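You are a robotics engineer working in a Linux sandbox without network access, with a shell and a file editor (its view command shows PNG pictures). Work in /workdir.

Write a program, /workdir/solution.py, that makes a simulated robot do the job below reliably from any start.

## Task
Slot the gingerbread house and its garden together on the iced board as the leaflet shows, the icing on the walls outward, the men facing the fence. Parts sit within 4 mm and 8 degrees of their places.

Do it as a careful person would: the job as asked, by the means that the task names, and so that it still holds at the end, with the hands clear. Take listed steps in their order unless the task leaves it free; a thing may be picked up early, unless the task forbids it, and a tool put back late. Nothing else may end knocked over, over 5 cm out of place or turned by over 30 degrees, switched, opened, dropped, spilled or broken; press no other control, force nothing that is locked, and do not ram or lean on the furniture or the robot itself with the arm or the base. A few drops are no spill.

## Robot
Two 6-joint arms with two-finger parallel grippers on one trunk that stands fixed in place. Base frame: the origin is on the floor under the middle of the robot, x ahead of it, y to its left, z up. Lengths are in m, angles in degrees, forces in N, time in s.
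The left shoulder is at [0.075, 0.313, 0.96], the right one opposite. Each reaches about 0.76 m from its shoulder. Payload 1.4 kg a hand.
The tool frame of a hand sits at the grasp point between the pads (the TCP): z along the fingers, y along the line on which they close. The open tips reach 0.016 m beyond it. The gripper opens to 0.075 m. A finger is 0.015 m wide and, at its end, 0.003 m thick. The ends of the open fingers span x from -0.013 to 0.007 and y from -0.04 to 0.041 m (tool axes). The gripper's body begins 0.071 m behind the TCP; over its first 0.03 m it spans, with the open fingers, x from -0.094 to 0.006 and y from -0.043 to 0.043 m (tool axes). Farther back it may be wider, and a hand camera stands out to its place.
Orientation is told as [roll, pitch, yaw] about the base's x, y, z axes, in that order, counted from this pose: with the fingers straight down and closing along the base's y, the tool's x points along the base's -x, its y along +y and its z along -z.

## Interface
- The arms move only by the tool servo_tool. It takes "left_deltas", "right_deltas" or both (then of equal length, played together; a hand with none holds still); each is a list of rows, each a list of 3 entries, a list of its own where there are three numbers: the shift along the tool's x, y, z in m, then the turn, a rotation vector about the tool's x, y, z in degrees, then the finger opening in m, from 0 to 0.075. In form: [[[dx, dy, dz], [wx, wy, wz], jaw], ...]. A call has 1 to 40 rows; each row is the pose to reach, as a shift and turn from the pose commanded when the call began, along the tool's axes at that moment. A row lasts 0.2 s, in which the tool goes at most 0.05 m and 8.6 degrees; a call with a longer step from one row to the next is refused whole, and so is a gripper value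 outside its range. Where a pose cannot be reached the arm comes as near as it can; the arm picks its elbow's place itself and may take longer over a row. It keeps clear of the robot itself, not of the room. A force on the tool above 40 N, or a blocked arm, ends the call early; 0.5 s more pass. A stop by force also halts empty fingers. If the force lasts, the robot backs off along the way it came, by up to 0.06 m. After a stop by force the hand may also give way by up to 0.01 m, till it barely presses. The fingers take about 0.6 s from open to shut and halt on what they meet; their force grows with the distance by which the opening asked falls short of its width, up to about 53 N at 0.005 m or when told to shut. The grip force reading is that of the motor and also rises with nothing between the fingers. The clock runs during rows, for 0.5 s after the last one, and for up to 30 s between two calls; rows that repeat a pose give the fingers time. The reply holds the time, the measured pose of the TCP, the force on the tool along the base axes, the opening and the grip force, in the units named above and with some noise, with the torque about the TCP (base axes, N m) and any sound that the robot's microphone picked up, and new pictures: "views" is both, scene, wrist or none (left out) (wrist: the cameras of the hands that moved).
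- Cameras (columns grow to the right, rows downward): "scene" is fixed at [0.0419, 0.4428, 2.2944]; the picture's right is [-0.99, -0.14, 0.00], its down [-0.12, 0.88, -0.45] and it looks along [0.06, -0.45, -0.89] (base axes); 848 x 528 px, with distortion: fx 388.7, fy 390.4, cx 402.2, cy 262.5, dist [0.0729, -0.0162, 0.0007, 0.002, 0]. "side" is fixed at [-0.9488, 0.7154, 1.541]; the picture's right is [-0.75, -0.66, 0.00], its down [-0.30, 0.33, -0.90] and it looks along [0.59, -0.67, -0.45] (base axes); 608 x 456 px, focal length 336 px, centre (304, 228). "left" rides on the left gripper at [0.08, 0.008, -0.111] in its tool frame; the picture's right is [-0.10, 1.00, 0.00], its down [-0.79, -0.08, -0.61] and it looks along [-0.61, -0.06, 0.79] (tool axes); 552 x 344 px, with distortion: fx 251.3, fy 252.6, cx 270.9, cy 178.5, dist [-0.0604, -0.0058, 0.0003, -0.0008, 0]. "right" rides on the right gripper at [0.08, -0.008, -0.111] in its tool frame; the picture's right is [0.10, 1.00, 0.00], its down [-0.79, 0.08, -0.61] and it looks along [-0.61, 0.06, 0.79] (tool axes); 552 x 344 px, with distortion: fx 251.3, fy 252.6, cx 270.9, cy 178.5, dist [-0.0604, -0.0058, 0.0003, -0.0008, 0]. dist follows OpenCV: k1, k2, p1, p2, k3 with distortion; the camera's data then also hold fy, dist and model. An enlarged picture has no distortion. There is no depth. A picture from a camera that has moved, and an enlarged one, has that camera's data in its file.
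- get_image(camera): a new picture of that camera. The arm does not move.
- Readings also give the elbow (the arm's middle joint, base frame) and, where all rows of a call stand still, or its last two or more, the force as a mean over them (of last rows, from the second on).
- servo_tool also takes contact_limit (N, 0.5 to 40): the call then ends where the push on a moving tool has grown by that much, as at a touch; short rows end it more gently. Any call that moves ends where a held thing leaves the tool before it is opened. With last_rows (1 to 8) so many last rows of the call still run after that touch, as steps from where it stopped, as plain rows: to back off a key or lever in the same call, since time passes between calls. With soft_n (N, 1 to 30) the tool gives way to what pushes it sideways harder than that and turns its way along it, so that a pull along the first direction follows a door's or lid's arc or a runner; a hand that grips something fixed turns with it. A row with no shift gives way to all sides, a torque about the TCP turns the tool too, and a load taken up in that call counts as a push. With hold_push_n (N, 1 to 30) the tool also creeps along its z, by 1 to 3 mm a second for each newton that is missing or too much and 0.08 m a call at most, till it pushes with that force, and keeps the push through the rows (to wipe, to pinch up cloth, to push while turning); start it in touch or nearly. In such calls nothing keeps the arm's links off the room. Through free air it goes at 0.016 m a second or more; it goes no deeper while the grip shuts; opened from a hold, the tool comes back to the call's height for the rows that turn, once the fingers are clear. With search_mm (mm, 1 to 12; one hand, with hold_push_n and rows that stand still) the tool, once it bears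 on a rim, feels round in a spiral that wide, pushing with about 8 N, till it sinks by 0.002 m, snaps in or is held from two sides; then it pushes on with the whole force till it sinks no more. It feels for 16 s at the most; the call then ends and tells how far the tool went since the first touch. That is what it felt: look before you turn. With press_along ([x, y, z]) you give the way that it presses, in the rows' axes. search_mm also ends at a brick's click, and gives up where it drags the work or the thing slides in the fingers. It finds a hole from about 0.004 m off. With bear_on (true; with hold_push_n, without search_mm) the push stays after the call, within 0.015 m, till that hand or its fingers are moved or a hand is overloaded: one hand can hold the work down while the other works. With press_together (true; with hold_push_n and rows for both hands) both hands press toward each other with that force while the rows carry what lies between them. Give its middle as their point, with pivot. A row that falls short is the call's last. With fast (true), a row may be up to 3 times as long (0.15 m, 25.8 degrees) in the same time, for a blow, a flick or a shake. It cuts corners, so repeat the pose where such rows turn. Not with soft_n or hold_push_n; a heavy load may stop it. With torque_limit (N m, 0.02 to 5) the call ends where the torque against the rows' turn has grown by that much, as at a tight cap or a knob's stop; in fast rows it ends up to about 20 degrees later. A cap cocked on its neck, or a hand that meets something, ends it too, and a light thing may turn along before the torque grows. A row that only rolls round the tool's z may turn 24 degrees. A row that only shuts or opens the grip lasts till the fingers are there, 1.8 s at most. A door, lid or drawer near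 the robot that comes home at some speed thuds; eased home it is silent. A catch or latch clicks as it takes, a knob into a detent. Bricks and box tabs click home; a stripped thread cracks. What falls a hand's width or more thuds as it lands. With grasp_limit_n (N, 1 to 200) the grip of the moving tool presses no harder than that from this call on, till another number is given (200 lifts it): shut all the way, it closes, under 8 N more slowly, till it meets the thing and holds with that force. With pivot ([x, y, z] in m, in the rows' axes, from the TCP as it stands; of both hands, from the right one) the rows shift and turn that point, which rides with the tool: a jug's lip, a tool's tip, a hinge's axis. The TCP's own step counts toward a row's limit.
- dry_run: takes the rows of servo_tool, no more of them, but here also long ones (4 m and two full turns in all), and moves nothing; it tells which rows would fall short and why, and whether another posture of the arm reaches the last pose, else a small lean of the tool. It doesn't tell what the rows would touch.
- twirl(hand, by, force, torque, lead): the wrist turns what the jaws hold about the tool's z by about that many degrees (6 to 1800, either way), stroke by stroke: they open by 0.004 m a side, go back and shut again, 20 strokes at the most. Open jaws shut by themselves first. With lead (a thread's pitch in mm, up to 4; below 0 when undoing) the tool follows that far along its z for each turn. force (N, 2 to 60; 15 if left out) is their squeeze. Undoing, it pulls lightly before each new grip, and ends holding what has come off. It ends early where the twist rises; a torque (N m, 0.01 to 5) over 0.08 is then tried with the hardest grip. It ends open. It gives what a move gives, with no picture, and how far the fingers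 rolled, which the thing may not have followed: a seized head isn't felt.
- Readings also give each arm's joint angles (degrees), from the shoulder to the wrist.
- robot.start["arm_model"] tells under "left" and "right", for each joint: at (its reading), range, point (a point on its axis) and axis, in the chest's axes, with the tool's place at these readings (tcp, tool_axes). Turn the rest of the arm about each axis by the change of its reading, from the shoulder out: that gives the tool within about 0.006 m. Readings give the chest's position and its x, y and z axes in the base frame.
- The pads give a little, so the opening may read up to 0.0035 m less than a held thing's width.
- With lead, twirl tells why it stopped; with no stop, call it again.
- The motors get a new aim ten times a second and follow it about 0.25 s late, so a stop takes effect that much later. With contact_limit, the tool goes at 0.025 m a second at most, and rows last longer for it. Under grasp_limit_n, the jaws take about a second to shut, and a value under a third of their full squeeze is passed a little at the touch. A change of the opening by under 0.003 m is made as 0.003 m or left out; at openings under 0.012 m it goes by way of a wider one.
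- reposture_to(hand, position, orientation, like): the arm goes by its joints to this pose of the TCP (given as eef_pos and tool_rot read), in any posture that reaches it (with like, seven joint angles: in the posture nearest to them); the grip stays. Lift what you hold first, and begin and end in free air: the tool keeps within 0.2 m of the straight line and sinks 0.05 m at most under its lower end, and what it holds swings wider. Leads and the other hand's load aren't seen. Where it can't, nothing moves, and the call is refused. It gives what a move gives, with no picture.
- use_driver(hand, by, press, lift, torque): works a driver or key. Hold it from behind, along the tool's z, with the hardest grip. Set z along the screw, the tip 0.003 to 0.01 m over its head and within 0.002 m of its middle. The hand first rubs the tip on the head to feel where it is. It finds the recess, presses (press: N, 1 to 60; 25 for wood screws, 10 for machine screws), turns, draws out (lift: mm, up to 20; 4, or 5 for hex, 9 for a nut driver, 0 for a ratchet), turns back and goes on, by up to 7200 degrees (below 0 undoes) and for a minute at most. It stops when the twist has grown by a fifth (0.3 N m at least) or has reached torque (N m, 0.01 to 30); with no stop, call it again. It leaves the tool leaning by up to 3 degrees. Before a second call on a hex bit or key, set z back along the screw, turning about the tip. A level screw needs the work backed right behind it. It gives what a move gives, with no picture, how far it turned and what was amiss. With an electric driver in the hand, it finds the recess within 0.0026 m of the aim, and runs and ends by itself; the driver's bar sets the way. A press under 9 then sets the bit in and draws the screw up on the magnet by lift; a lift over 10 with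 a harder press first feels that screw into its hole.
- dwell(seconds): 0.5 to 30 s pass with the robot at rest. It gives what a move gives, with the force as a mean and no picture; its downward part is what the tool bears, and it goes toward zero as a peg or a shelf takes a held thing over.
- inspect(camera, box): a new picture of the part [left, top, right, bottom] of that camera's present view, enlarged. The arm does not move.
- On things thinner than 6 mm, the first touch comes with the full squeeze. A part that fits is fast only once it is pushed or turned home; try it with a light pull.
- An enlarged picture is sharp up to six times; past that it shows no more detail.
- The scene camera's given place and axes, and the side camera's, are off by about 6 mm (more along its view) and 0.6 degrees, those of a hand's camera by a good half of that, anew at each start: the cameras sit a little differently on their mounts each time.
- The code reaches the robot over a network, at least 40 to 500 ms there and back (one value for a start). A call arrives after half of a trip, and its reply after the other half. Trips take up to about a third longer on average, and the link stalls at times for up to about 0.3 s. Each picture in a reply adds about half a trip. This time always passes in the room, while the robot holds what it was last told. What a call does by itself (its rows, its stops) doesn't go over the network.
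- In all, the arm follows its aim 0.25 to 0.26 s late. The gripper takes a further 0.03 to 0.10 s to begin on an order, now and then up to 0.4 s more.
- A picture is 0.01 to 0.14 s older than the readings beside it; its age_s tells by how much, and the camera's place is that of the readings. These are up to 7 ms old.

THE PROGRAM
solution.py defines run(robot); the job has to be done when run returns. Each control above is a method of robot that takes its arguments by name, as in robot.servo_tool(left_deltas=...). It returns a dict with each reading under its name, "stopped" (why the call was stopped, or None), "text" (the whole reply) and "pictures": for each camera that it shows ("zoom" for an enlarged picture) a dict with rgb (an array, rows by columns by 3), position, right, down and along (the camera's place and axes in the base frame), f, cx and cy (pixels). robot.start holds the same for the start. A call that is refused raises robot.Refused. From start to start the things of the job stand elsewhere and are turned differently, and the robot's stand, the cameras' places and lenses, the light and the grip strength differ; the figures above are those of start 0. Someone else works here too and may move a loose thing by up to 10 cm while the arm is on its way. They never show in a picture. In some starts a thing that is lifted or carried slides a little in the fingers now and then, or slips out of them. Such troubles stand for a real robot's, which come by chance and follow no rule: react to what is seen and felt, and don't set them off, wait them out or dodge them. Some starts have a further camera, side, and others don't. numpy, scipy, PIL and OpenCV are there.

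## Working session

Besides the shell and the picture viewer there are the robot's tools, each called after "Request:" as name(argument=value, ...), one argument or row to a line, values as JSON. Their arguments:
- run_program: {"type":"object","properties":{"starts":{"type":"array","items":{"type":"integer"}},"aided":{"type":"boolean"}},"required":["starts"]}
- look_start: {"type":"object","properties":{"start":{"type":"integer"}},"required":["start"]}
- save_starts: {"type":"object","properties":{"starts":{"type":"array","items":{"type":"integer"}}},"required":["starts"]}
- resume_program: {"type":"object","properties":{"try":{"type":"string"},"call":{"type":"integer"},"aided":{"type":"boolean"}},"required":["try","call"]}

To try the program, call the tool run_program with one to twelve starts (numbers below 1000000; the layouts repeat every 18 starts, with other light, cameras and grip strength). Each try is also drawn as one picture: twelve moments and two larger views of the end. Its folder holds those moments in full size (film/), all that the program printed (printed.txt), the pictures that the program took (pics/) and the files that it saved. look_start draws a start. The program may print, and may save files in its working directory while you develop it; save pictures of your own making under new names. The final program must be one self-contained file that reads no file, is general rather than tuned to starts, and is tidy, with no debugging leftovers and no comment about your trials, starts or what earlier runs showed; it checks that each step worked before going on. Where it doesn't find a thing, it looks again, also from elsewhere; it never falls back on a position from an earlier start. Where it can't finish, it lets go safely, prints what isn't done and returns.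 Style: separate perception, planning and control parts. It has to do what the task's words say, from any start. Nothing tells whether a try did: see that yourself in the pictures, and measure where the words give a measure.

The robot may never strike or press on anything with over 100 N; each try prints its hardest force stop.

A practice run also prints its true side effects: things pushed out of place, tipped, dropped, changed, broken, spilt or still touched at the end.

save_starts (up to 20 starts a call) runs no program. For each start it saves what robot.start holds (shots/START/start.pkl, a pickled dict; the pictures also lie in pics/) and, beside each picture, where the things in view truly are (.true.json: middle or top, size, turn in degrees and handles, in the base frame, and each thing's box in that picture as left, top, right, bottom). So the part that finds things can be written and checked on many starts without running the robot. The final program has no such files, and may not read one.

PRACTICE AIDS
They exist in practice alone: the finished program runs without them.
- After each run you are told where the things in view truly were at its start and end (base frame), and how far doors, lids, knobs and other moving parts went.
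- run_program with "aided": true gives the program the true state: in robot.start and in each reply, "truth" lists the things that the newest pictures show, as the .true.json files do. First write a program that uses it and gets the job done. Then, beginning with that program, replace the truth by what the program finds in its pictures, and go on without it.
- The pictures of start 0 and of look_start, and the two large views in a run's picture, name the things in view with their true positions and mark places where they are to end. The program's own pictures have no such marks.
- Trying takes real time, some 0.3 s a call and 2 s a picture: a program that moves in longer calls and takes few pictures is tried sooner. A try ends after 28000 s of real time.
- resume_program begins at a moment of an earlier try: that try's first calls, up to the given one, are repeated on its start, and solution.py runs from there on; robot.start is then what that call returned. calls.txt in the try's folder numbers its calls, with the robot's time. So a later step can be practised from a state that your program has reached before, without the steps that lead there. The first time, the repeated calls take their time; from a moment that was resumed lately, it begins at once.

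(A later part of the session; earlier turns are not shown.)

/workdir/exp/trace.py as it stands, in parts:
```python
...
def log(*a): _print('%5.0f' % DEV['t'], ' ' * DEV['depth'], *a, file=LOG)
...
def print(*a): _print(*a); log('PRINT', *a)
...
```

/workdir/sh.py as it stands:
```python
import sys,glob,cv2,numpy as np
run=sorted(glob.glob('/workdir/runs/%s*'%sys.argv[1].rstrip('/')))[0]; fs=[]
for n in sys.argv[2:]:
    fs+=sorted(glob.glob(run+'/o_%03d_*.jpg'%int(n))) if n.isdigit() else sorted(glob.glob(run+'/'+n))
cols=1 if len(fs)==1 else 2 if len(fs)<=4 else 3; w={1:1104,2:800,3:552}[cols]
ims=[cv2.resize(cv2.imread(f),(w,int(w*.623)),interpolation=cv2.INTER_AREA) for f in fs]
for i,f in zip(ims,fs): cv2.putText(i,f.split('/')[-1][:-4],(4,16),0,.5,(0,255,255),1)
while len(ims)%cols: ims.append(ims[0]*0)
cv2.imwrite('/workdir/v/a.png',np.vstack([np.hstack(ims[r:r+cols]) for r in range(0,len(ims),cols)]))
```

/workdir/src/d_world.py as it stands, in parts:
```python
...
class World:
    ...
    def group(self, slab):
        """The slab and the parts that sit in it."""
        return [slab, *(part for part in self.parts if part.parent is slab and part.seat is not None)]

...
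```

```bash
cd /workdir; grep -n -E "post" runs/022_start3/log.txt | head -12; echo; awk '/> carry right fence/,/carry right fence.*done/' runs/022_start3/log.txt | cut -c1-170
```

```text
408:  848  > carry left post board
409:  848   > pick left left post board
410:  848    choose_grip left left post score 15.4 lean 0 open 36 
412:  855    refit_seated left left post False 0.05 [0.0 0.0 0.0 0.0 0.0 0.0] #82 
413:  855  PRINT left post: it is not where it was
414:  855  > carry left post board
415:  855   > pick left left post board
416:  855    choose_grip left left post score 15.4 lean 0 open 36 
418:  857    refit_seated left left post False 0.05 [0.0 0.0 0.0 0.0 0.0 0.0] #83 
419:  857  PRINT left post: it is not where it was
420:  857  > carry left post board
421:  857   > pick left left post board

  792  > carry right fence board
  792   > pick right right fence board
  792    choose_grip right right fence score 14.9 lean 0 open 31 
  802    track right right rack True 0.96 0.511 -0.363 -87.8 res [0.5 0.9 -0.0 -0.3 0.5 0.1] 
  802    refit_seated right right fence True 0.96 [0.0 -0.0 -0.0 0.2 0.0 0.0] #77 
  810    set_jaw  5.3 
  812   > insert right right fence board
  817    choose_view left  
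  821     track left board True 0.61,0.82 0.344 -0.031 -72.0 res [-0.9 -2.3 -0.1 -0.2 0.3 -0.0] 
  821     track right board True 0.88 0.344 -0.031 -72.0 res [-0.3 -1.4 1.0 -0.0 0.1 0.1] 
  821    align right left right fence board 0.87 hold [-0.0 -0.6 -0.7 0.0 -0.2 -0.1]  #78 #79 (1.1s)
  830     track right board True 0.25,0.86 0.344 -0.031 -72.0 res [0.0 2.3 -1.1 -0.2 0.0 0.2] 
  830    align right right fence board 0.47 hold [0.0 -0.6 -0.7 -0.0 -0.2 -0.1]  #80  
  832    line  [2.9 2.1 17.9 7.4 -3.9 -0.2] 
  833    line  [3.0 1.4 18.6 7.6 -3.8 0.2] 
  834    line  [2.5 3.9 21.6 8.2 -3.7 -0.1] 
  834    > work_home 
  839      push  [-3.1 0.3 11.3 0.3 0.8 0.1] 
  839     enter  corner [-3.1  0.2 11.8] aim [0. 0.] 
  841     push  [-0.1 -0.1 5.1 -0.1 0.8 -0.4] 
  842     push  [-1.0 -0.2 4.5 -0.1 0.8 -0.2] 
  844     push  [-1.0 -0.6 4.2 -0.2 0.7 -0.2] 
  844    work_home  True 
  846   set_jaw  16.3 
  848   track right board True 0.82 0.344 -0.031 -72.0 res [-0.1 1.4 -0.9 -0.2 -0.0 -0.1] 
  848   refit_seated right right fence True 0.77 [0.5 1.2 1.3 0.8 0.2 -0.4] #81 
  848  carry right fence board done (2.8s)
```

View /workdir/runs/022_start3/film.png

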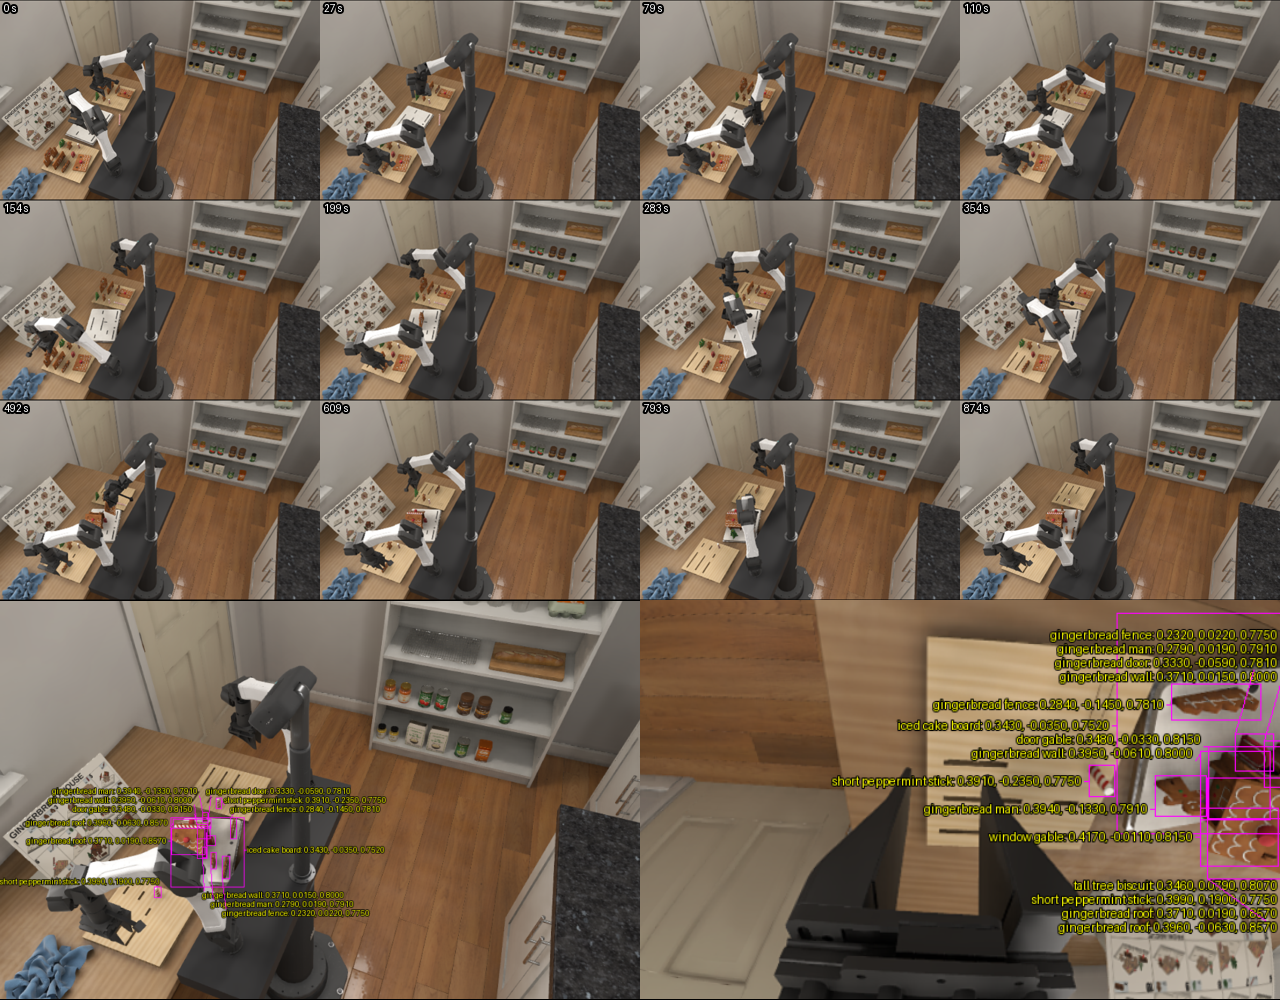

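```bash
cd /workdir && cat > exp/ins.py <<'E'
"one line per insertion: heights after each push"
import sys,re,glob
for run in sorted(glob.glob('/workdir/runs/%s*'%sys.argv[1])):
    print(run[-11:]); cur=None
    for l in open(run+'/log.txt'):
        m=re.search(r'> insert \w+ (.*) (board|left rack|right rack)',l)
        if m: cur=[m.group(1)+':']; on=False; continue
        if cur is None: continue
        if '> work_home' in l: on=True
        m=re.search(r'(push|line) +\[(.*?)\]',l)
        if m and on: v=m.group(2).split(); cur.append(('^' if m.group(1)=='line' else '')+'%.0f'%float(v[2])); last=m.group(2)
        if ' enter ' in l: cur[-1]='e'+cur[-1]
        m=re.search(r'work_home +(True|False)',l)
        if m:
            if len(sys.argv)<3 or re.search(sys.argv[2],cur[0]): print('  ',' '.join(cur),m.group(1)[0],'['+last+']')
            cur=None
E
python exp/ins.py 022
```

```text
022_start12
   door gable: e9 8 8 ^10 6 4 4 T [-7.0 -2.4 4.1 -0.6 1.4 -0.1]
   window gable: e7 6 4 4 T [-2.9 -0.4 4.0 -0.2 -0.3 0.0]
   left wall: e67 52 39 24 13 7 5 4 T [-1.3 5.3 4.0 0.5 0.4 -0.0]
   right wall: e63 50 36 33 33 ^35 31 29 29 ^33 30 28 28 ^32 29 26 26 ^30 27 26 26 F [12.3 1.6 26.3 0.7 -2.8 0.1]
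   right wall: e63 51 36 20 6 2 T [-4.2 -0.6 1.5 -0.1 0.3 0.0]
   door: e3 T [0.7 -2.2 2.7 -0.3 0.1 -0.3]
   left roof: 8 6 5 T [-1.4 -7.4 5.2 -1.8 -0.0 -0.3]
   right roof: 7 -1 T [0.6 2.6 -0.8 0.4 -0.0 0.0]
   ridge stick: 3 T [-1.5 -0.1 3.0 -0.0 0.4 -0.0]
   short tree: e17 16 16 ^19 ^21 e17 16 16 ^20 e17 16 16 ^21 e17 16 16 ^20 e17 16 16 F [-1.0 -1.5 15.5 0.3 -0.6 0.0]
   short tree: e17 16 16 ^22 ^21 e17 16 16 ^22 ^20 e16 16 16 ^21 e17 16 16 ^21 e16 16 16 F [9.0 6.0 15.7 0.6 -2.7 -0.7]
   short tree: e18 17 17 ^21 ^20 e18 17 16 ^20 e17 16 16 ^20 e17 16 16 ^20 e17 16 16 F [5.6 3.9 16.4 1.6 -2.0 -0.2]
   short tree: e12 11 10 ^21 ^21 e12 11 11 ^20 ^21 e5 0 T [-3.3 2.7 0.5 0.3 -0.2 0.2]
   tall tree: 48 38 23 8 5 4 T [0.9 -0.1 3.7 0.1 -0.3 0.0]
   left man: e4 -1 T [-0.7 -2.4 -0.7 -0.2 0.0 -0.0]
   right man: e2 T [-1.1 -2.2 1.9 -0.6 -0.0 0.0]
   left fence: e9 7 7 ^12 7 7 7 ^11 8 8 8 ^20 e8 7 7 ^10 7 8 F [-6.2 -4.1 7.5 -0.1 0.6 0.0]
   left fence: e5 -2 T [-0.3 0.4 -2.0 0.0 -0.1 -0.2]
   right fence: e9 7 7 ^13 e9 7 1 T [-1.7 -1.3 1.1 0.3 -0.1 -0.2]
022_start14
   door gable: e9 8 8 ^11 9 9 ^19 ^20 e8 7 7 ^9 6 5 T [-3.2 0.3 4.9 -0.4 1.0 -0.0]
   window gable: e2 T [-5.9 4.7 1.6 0.8 0.8 -0.2]
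   left wall: e66 54 42 30 18 12 9 9 ^12 7 7 6 ^10 5 5 4 T [-1.5 -1.9 4.1 0.2 -0.0 -0.1]
   right wall: e63 57 46 43 43 43 ^45 41 40 40 ^43 40 40 40 ^43 40 39 39 ^43 41 40 F [0.3 -1.6 40.4 0.2 -0.9 0.2]
   right wall: e64 50 39 24 11 2 T [-2.7 1.0 1.9 0.1 -0.2 0.0]
   door: e6 -1 T [-0.2 -1.2 -0.8 -0.1 -0.3 0.2]
   left roof: 7 4 4 T [-3.1 -5.0 3.8 -1.3 0.4 -0.2]
   right roof: 8 5 4 4 T [1.1 0.7 3.6 0.3 0.0 -0.3]
   short tree: e6 2 T [-0.8 -1.6 2.4 -0.3 0.1 -0.0]
   tall tree: 46 33 19 4 -2 T [-0.9 -2.0 -1.9 -0.0 0.0 -0.0]
   left man: e5 0 T [0.3 -1.7 0.3 0.1 -0.0 -0.1]
   right man: e4 0 T [-1.4 -0.3 0.1 -0.1 0.4 0.2]
   left fence: e5 1 T [-1.0 -1.0 0.9 0.0 -0.2 0.0]
   right fence: e7 6 5 T [-2.6 -1.7 5.3 0.2 -0.1 0.0]
022_start17
   ridge stick: -0 T [-1.3 -0.0 -0.4 -0.0 0.0 0.0]
   door gable: e10 9 9 ^20 ^22 e10 9 9 ^18 ^18 ^20 e9 6 5 T [-9.8 -2.4 5.0 -0.0 0.9 0.1]
   window gable: e1 T [-3.3 3.4 0.9 0.5 0.2 0.1]
   left wall: e66 51 37 22 6 0 T [2.9 -1.1 0.3 -0.5 -0.3 0.0]
   right wall: e67 54 41 27 22 10 6 6 6 ^10 7 6 6 T [2.5 1.4 5.8 -0.0 -0.2 0.0]
   door: e6 1 T [0.6 1.5 1.2 0.1 0.1 -0.1]
   left roof: 11 7 6 6 T [-2.2 -1.6 5.6 -0.2 0.2 0.3]
   right roof: 9 4 1 T [0.4 1.1 1.2 0.3 0.2 -0.1]
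   short tree: e4 -0 T [-1.3 0.7 -0.3 -0.0 -0.1 -0.0]
   tall tree: 48 34 22 10 -0 T [0.5 -0.2 -0.5 0.1 -0.2 0.0]
   left man: e4 1 T [-0.9 -1.3 1.1 -0.1 0.2 0.3]
   right man: e26 25 26 ^27 ^27 ^27 e26 25 25 ^26 ^26 ^26 e26 25 25 ^26 ^26 ^26 e26 25 25 ^26 ^26 ^26 e25 25 25 F [-14.0 5.8 24.6 1.6 2.6 -0.1]
   right man: e3 1 T [3.9 2.5 1.1 0.2 0.6 -0.2]
   right fence: e0 T [2.4 0.4 0.3 -1.3 0.3 -0.5]
/022_start3
   ridge stick: -0 T [-2.6 0.5 -0.1 -0.2 0.5 -0.1]
   door gable: e1 T [-2.6 -3.2 0.8 -0.7 0.4 0.1]
   window gable: e1 T [-3.3 1.7 0.6 0.4 0.4 0.0]
   left wall: e67 54 40 33 20 7 3 2 T [-0.2 2.0 1.9 -0.1 0.1 -0.0]
   right wall: e66 54 42 34 32 32 ^34 30 29 29 ^35 30 29 28 ^33 29 27 21 18 ^24 16 9 4 4 3 T [7.0 -0.2 3.4 0.7 -1.9 0.0]
   door: e3 -0 T [1.6 2.0 -0.3 -0.1 -0.1 -0.1]
   left roof: 7 5 4 T [-1.5 -5.2 3.5 -1.4 -0.1 -0.0]
   right roof: 10 1 T [1.0 3.1 1.2 0.4 0.1 -0.2]
   ridge stick: 1 T [-1.0 -1.1 0.6 -0.2 0.3 0.2]
   short tree: e6 -0 T [-0.5 -0.8 -0.5 -0.3 -0.2 0.0]
   tall tree: 48 38 23 11 -1 T [-0.2 -0.2 -0.8 -0.2 0.2 0.1]
   left man: e6 -1 T [-0.5 -2.5 -0.6 0.0 -0.1 0.0]
   right man: e5 1 T [-0.0 0.1 0.9 0.1 0.1 0.1]
   left fence: e5 -0 T [1.4 -0.4 -0.2 0.1 -0.3 0.0]
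   right fence: e11 5 4 4 T [-1.0 -0.6 4.2 -0.2 0.7 -0.2]
/022_start9
```

```bash
cd /workdir && seg(){ awk "/> carry $2 board/{c++} c==${3:-1}{print} c==${3:-1}&&/carry $2 board done|PRINT/{exit}" runs/022_start$1/log.txt | cut -c1-150; }; seg 17 "door gable"; seg 12 "door gable" | tail -16
```

```text
  196  > carry door gable board
  196   > pick left door gable board
  196    choose_grip left door gable score 14.3 lean -5 open 31 
  201    track left left rack True 0.90 0.499 0.328 -88.4 res [0.0 -0.1 -1.5 -0.3 -0.2 -0.0] 
  201    refit_seated left door gable True 0.95 [0.1 0.2 0.0 -0.1 0.1 -0.1] #16 
  210    set_jaw  5.5 
  212   > insert left door gable board
  217    choose_view right  
  221     track right board True 0.97 0.341 -0.013 -73.0 res [0.8 -0.4 -0.2 0.3 0.2 -0.2] 
  221     track left board True 0.91 0.341 -0.012 -73.1 res [0.9 -1.1 1.0 -0.5 -0.2 -0.1] 
  221    align left right door gable board 0.89 hold [2.6 0.4 -0.6 0.4 0.1 0.1]  #17 #18 
  229     track left board True 0.98 0.341 -0.012 -73.1 res [0.6 -0.0 1.6 -0.4 0.2 0.0] 
  229    align left door gable board 0.89 hold [2.6 0.6 -0.5 0.6 0.0 0.2]  #19  
  230    line  [-0.6 0.8 17.6 7.6 -2.3 0.0] 
  231    line  [1.2 2.1 19.0 7.9 -2.7 0.1] 
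  231    > work_home 
  236      push  [-0.2 -1.8 10.5 -0.2 -0.4 0.2] 
  236     enter  corner [-0.2 -2.  10.1] aim [0. 0.] 
  238     push  [-0.6 -0.6 8.9 -0.0 -0.2 -0.1] 
  239     push  [-0.4 -0.6 9.1 -0.0 -0.3 -0.1] 
  240     line  [4.2 1.7 19.8 7.6 -2.8 0.1] 
  241     line  [6.4 5.3 21.9 8.1 -3.2 0.1] 
  246      push  [-0.1 -1.0 10.2 -0.4 -0.1 0.3] 
  246     enter  corner [-0.1 -1.3 10.2] aim [1.6 1.6] 
  248     push  [-0.2 0.6 8.7 -0.1 -0.0 -0.1] 
  249     push  [-0.1 0.3 9.0 -0.2 0.0 -0.0] 
  251     line  [-1.1 -1.2 18.3 7.6 -2.7 -0.1] 
  252     line  [-1.8 0.4 18.0 7.9 -2.5 -0.0] 
  253     line  [-0.9 0.9 20.0 7.9 -2.5 -0.1] 
  258      push  [-4.4 -2.3 8.6 -0.2 0.0 0.1] 
  258     enter  corner [-4.4 -2.5  8.6] aim [-3.9 -2. ] 
  259     push  [-8.9 -0.6 5.8 0.3 0.8 0.1] 
  261     push  [-9.8 -2.4 5.0 -0.0 0.9 0.1] 
  261    work_home  True 
  262   set_jaw  15.6 
  265   track left board True 0.95 0.341 -0.012 -73.2 res [0.4 0.4 1.3 -0.6 0.3 -0.1] 
  265   refit_seated left door gable True 0.77 [-0.1 0.0 -0.2 0.4 -0.1 -0.6] #20 
  265  carry door gable board done (1.7s)
  142    line  [2.2 1.2 17.4 7.7 -2.5 -0.2] 
  143    line  [2.7 3.2 18.6 8.1 -2.7 -0.1] 
  143    > work_home 
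  148      push  [-0.3 -1.8 9.1 0.0 -0.3 -0.0] 
  148     enter  corner [-0.3 -1.8  8.8] aim [ 0.2 -1.3] 
  149     push  [0.0 -1.2 7.6 0.1 -0.2 -0.0] 
  151     push  [0.6 -1.6 7.8 0.1 -0.4 -0.0] 
  152     line  [2.1 0.0 10.1 0.0 0.1 -0.0] 
  153     push  [-3.6 -0.9 6.3 -0.3 0.9 -0.1] 
  155     push  [-6.7 -1.7 4.4 -0.5 1.3 -0.1] 
  156     push  [-7.0 -2.4 4.1 -0.6 1.4 -0.1] 
  156    work_home  True 
  158   set_jaw  16.0 
  160   track left board True 0.95 0.355 -0.028 -73.0 res [-0.2 0.5 -0.0 -0.3 0.1 -0.2] 
  160   refit_seated left door gable True 0.85 [-0.1 -0.4 0.3 -0.4 -0.3 0.3] #15 
  160  carry door gable board done (2.0s)
```

```bash
cd /workdir && python sh.py 022_start17 17 18 20 && ls runs/022_start17/o_01[78]*
```

```text
runs/022_start17/o_017_align.jpg
runs/022_start17/o_018_watch.jpg
runs/022_start17/o_018_watch_z.jpg
```

View /workdir/v/a.png

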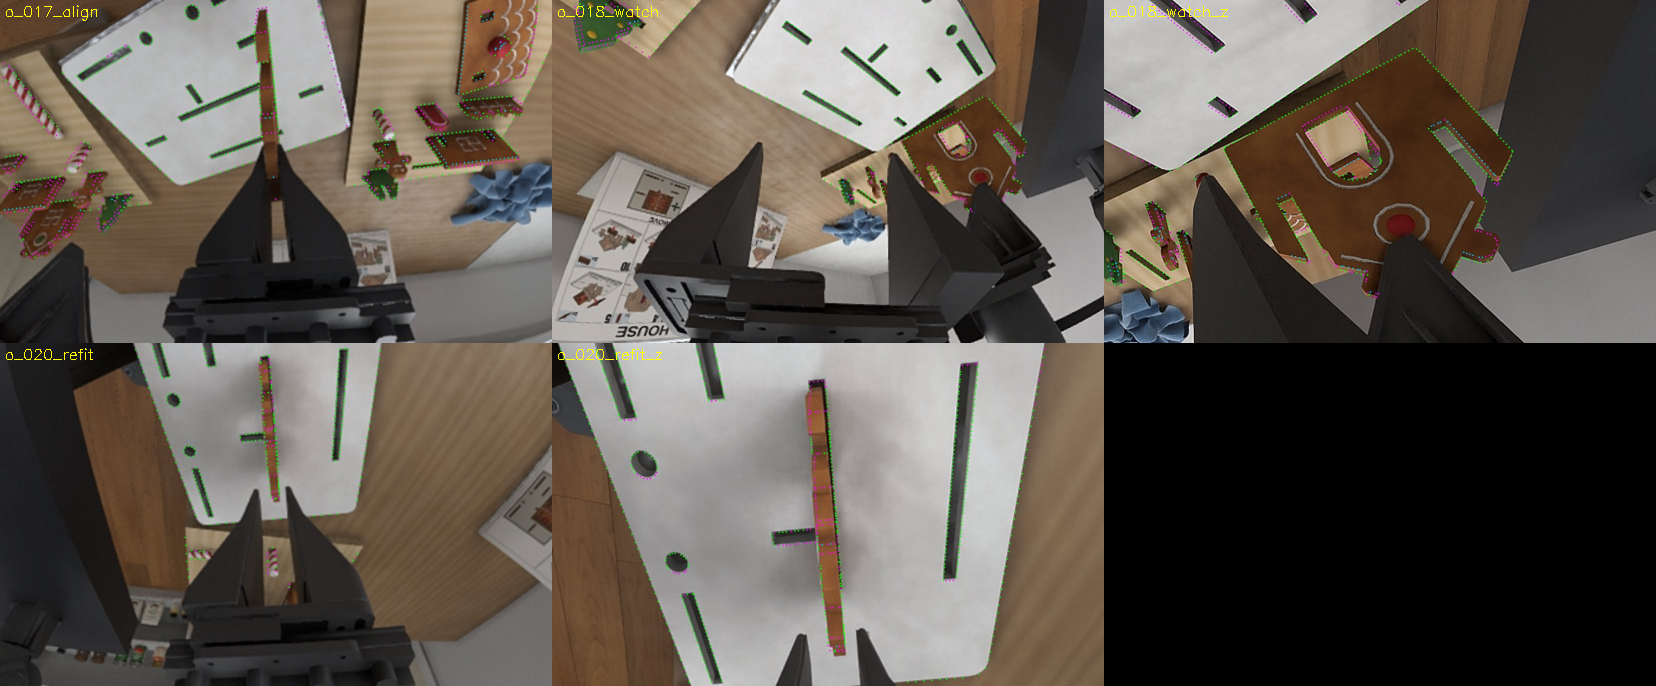

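```bash
cd /workdir && cat > exp/seg.sh <<'E'
#!/bin/bash
# seg.sh RUN_startK "part" [occurrence] : log of one carry
awk "/> carry $2 /{c++} c==${3:-1}{print} c==${3:-1}&&/carry $2 .* done|PRINT/{exit}" /workdir/runs/$1/log.txt | sed 's/  */ /g' | cut -c1-${W:-150}
E
chmod +x exp/seg.sh; exp/seg.sh 022_start17 "left wall" | grep -v -E "track|push|line"; exp/seg.sh 022_start17 "right wall" | grep -E "#"; exp/seg.sh 022_start17 "left roof" | grep -v track;  exp/seg.sh 022_start14 "left roof" | grep -v track
```

```text
 313 > carry left wall board
 313 > pick left left wall board
 313 choose_grip left left wall score 7.7 lean -15 open 31 
 323 refit_seated left left wall True 0.80 [0.1 0.0 -0.0 -0.3 0.0 -0.0] #26 
 331 set_jaw 5.5 
 333 > insert left left wall board
 338 choose_view right 
 342 align left right left wall board 0.91 hold [-0.1 0.3 -0.1 0.0 -0.2 0.1] [-0.1 0.0 -0.2 0.4 -0.1 -0.6] [-0.1 0.2 -0.0 0.0 -0.0 -0.0] #27 #28 
 345 > work_home 
 348 enter corner [ 1. 2.2 65.8] aim [1. 1.7] 
 355 work_home True 
 357 set_jaw 16.4 
 359 refit_seated right left wall True 0.96 [1.7 -0.3 -1.5 3.1 -0.2 0.5] #29 
 359 carry left wall board done (1.8s)
 370 refit_seated right right wall True 0.84 [-0.2 -0.1 -0.1 -0.6 0.0 0.0] #30 
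 388 align right left right wall board 0.95 hold [0.4 -0.1 1.8 0.1 -0.3 -0.3] [-0.1 0.0 -0.2 0.4 -0.1 -0.6] [0.2 -0.1 0.0 -0.8 0.0 0.2] #31 #32 
 414 refit_seated left right wall True 0.70 [-1.2 0.0 -0.9 -0.0 2.6 1.7] #33 
 459 > carry left roof board
 459 > pick left left roof board
 459 choose_grip left left roof score 15.0 lean 0 open 44 
 468 refit_loose left left roof True 1.01>1.01 0.301 0.316 106.2 z0.755 tilt 0 #38 
 477 set_jaw 19.5 
 480 > insert left left roof board
 483 choose_view right 
 486 align left right left roof board 0.80 hold [-0.4 0.4 1.0 0.2 0.0 0.6] [-0.1 0.0 -0.2 0.4 -0.1 -0.6] [0.2 -0.0 0.0 0.0 0.2 -0.2] #39 #40 (0.8s)
 493 align left left roof board 0.80 hold [-0.2 0.4 1.2 0.6 0.2 -0.9] [-0.1 0.0 -0.2 0.4 -0.1 -0.6] [-0.0 -0.0 0.0 0.8 0.0 -0.0] #41 
 495 line [1.8 0.6 17.1 0.3 -0.4 0.0] 
 495 > work_home 
 496 push [-1.2 -2.2 10.6 -0.1 0.0 0.3] 
 498 push [-2.1 -1.9 7.0 -0.3 0.3 0.6] 
 499 push [-2.5 -1.7 5.7 -0.2 0.2 0.5] 
 500 push [-2.2 -1.6 5.6 -0.2 0.2 0.3] 
 500 work_home True 
 503 set_jaw 28.9 
 505 refit_seated left left roof False 0.17 [0.0 0.0 0.0 0.0 0.0 0.0] #42 
 505 PRINT left roof: it does not sit in its place
 461 > carry left roof board
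 461 > pick left left roof board
 461 choose_grip left left roof score 14.1 lean 0 open 44 
 464 refit_loose left left roof True 1.04>1.04 0.256 0.327 -87.6 z0.759 tilt 0 #39 
 472 set_jaw 19.6 
 474 > insert left left roof board
 480 choose_view right 
 484 align left right left roof board 0.82 hold [0.6 -0.3 0.4 0.5 -0.5 0.4] [0.0 0.1 0.0 -0.4 -0.1 0.2] [-0.1 -0.1 0.0 0.0 0.0 -0.1] #40 #41 
 492 align left left roof board 0.83 hold [0.6 -0.1 0.4 0.8 -0.6 0.4] [0.1 0.1 0.0 -0.3 0.0 -0.1] [-0.1 -0.1 0.0 0.0 0.0 -0.1] #42 
 494 line [3.9 0.4 15.9 0.3 -0.6 0.4] 
 495 line [0.9 1.2 15.2 0.1 -0.3 0.0] 
 495 > work_home 
 496 push [-1.6 -6.2 7.1 -1.5 0.0 -0.3] 
 498 push [-3.5 -6.7 4.5 -1.6 0.5 -0.3] 
 499 push [-3.1 -5.0 3.8 -1.3 0.4 -0.2] 
 499 work_home True 
 501 set_jaw 28.6 
 503 refit_seated left left roof True 0.45 [-0.1 0.0 7.5 -1.1 1.3 0.5] #43 
 503 PRINT left roof: it does not sit in its place
```

```bash
cd /workdir && python sh.py 022_start17 'o_029*_z.jpg' 'o_033*_z.jpg' 'o_041*' 'o_042*' 'o_040*_z.jpg' && cp v/a.png v/b.png && python sh.py 022_start14 'o_042*' 'o_043*' 'o_044*'
```

```text
(no output)
```

View /workdir/v/b.png

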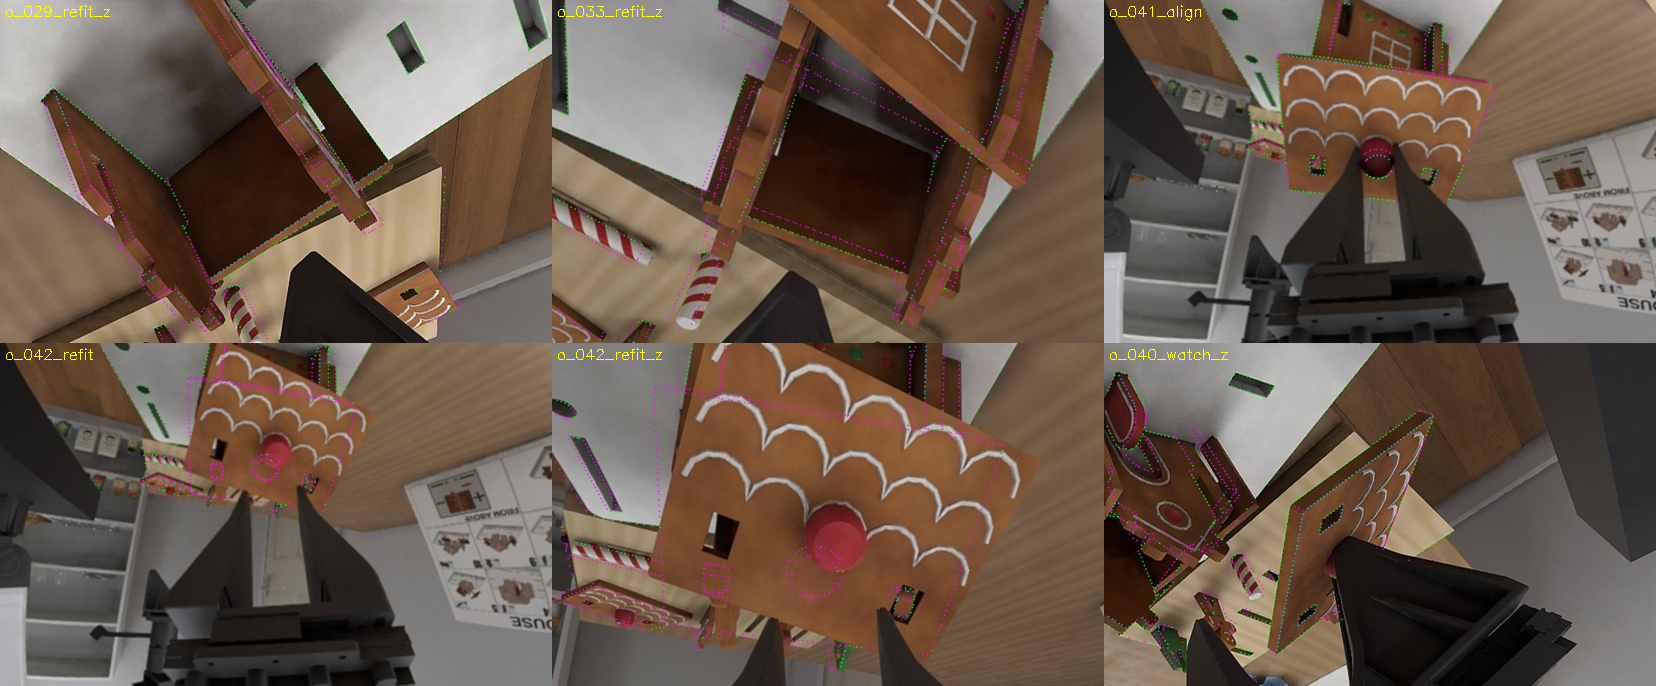

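View /workdir/v/a.png

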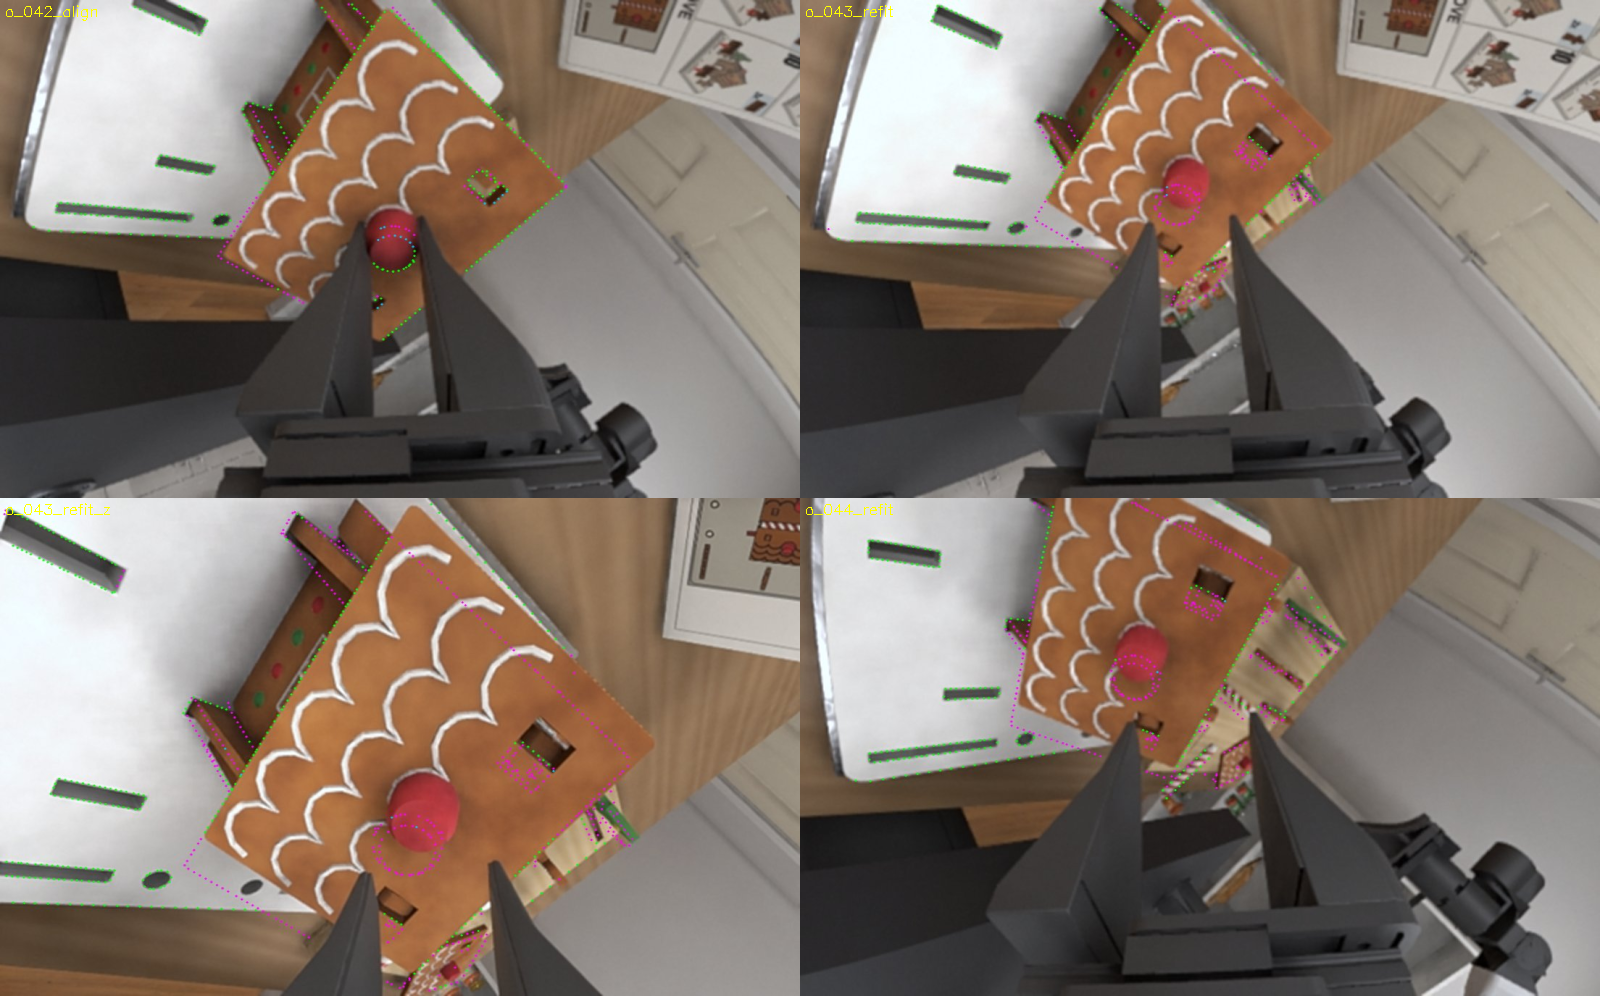

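```bash
cd /workdir && exp/seg.sh 022_start17 "left wall" | grep -E "push|line"; exp/seg.sh 022_start17 "right wall" | grep -E "push|line"; python sh.py 022_start17 'o_027*' 'o_029*t.jpg' 'o_031*' 'o_032*' 'o_033*t.jpg' 
```

```text
 344 line [1.0 -3.1 78.9 -0.5 -0.2 0.0] 
 345 line [-0.4 -1.8 81.3 0.1 0.0 0.1] 
 348 push [1.0 2.4 65.8 -0.1 -0.4 -0.1] 
 350 push [2.0 0.8 51.3 -0.1 -0.3 0.1] 
 351 push [2.2 -0.2 36.8 -0.2 -0.2 0.1] 
 353 push [3.2 -1.2 21.5 -0.5 -0.4 0.0] 
 354 push [3.1 -1.1 6.1 -0.5 -0.4 0.0] 
 355 push [2.9 -1.1 0.3 -0.5 -0.3 0.0] 
 390 line [-0.6 -3.2 80.3 0.1 0.0 -0.2] 
 394 push [-2.1 2.7 67.3 0.4 0.5 0.2] 
 395 push [-2.9 2.0 53.9 -0.2 0.2 -0.0] 
 397 push [-3.4 1.8 40.7 -0.2 0.4 -0.0] 
 398 push [-2.0 1.7 27.0 -0.1 0.1 0.0] 
 399 push [-0.2 2.1 22.5 -0.0 -0.3 0.0] 
 401 push [-2.5 1.1 9.7 -0.3 0.1 0.0] 
 402 push [-0.0 2.2 6.5 -0.1 -0.3 0.0] 
 404 push [0.9 2.3 6.2 -0.0 -0.6 -0.0] 
 405 push [0.6 2.4 6.1 0.0 -0.5 -0.0] 
 406 line [1.4 0.7 10.0 -0.1 -0.2 0.0] 
 408 push [2.1 1.2 6.9 -0.0 -0.2 0.0] 
 409 push [2.5 1.3 5.9 -0.0 -0.2 0.0] 
 410 push [2.5 1.4 5.8 -0.0 -0.2 0.0] 
```

View /workdir/v/a.png

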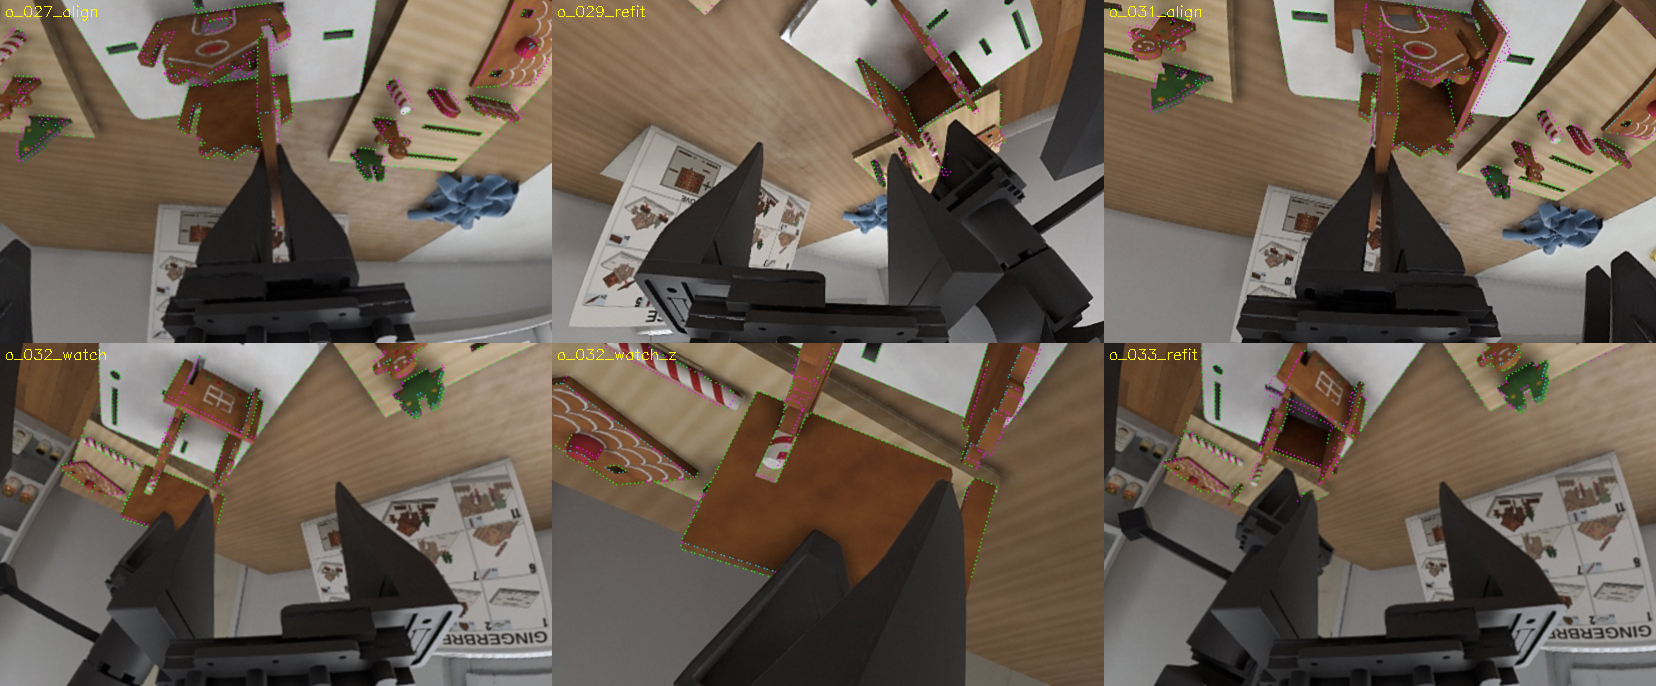

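```bash
cd /workdir && python - <<'E'
import cv2,glob,numpy as np
R='runs/022_start17/'
def c(f,b): 
    im=cv2.imread(glob.glob(R+f)[0]); return cv2.resize(im[b[1]:b[3],b[0]:b[2]],(540,540),interpolation=cv2.INTER_CUBIC)
ims=[c('o_029*t.jpg',(590,60,890,360)),c('o_031*',(460,0,860,400)),c('o_032*h.jpg',(270,0,570,300)),c('o_033*t.jpg',(270,0,570,300)),c('o_033*z.jpg',(380,0,1068,688)),c('o_037*z.jpg',(200,0,888,688))]
cv2.imwrite('v/a.png',np.vstack([np.hstack(ims[:3]),np.hstack(ims[3:])]))
E
```

```text
(no output)
```

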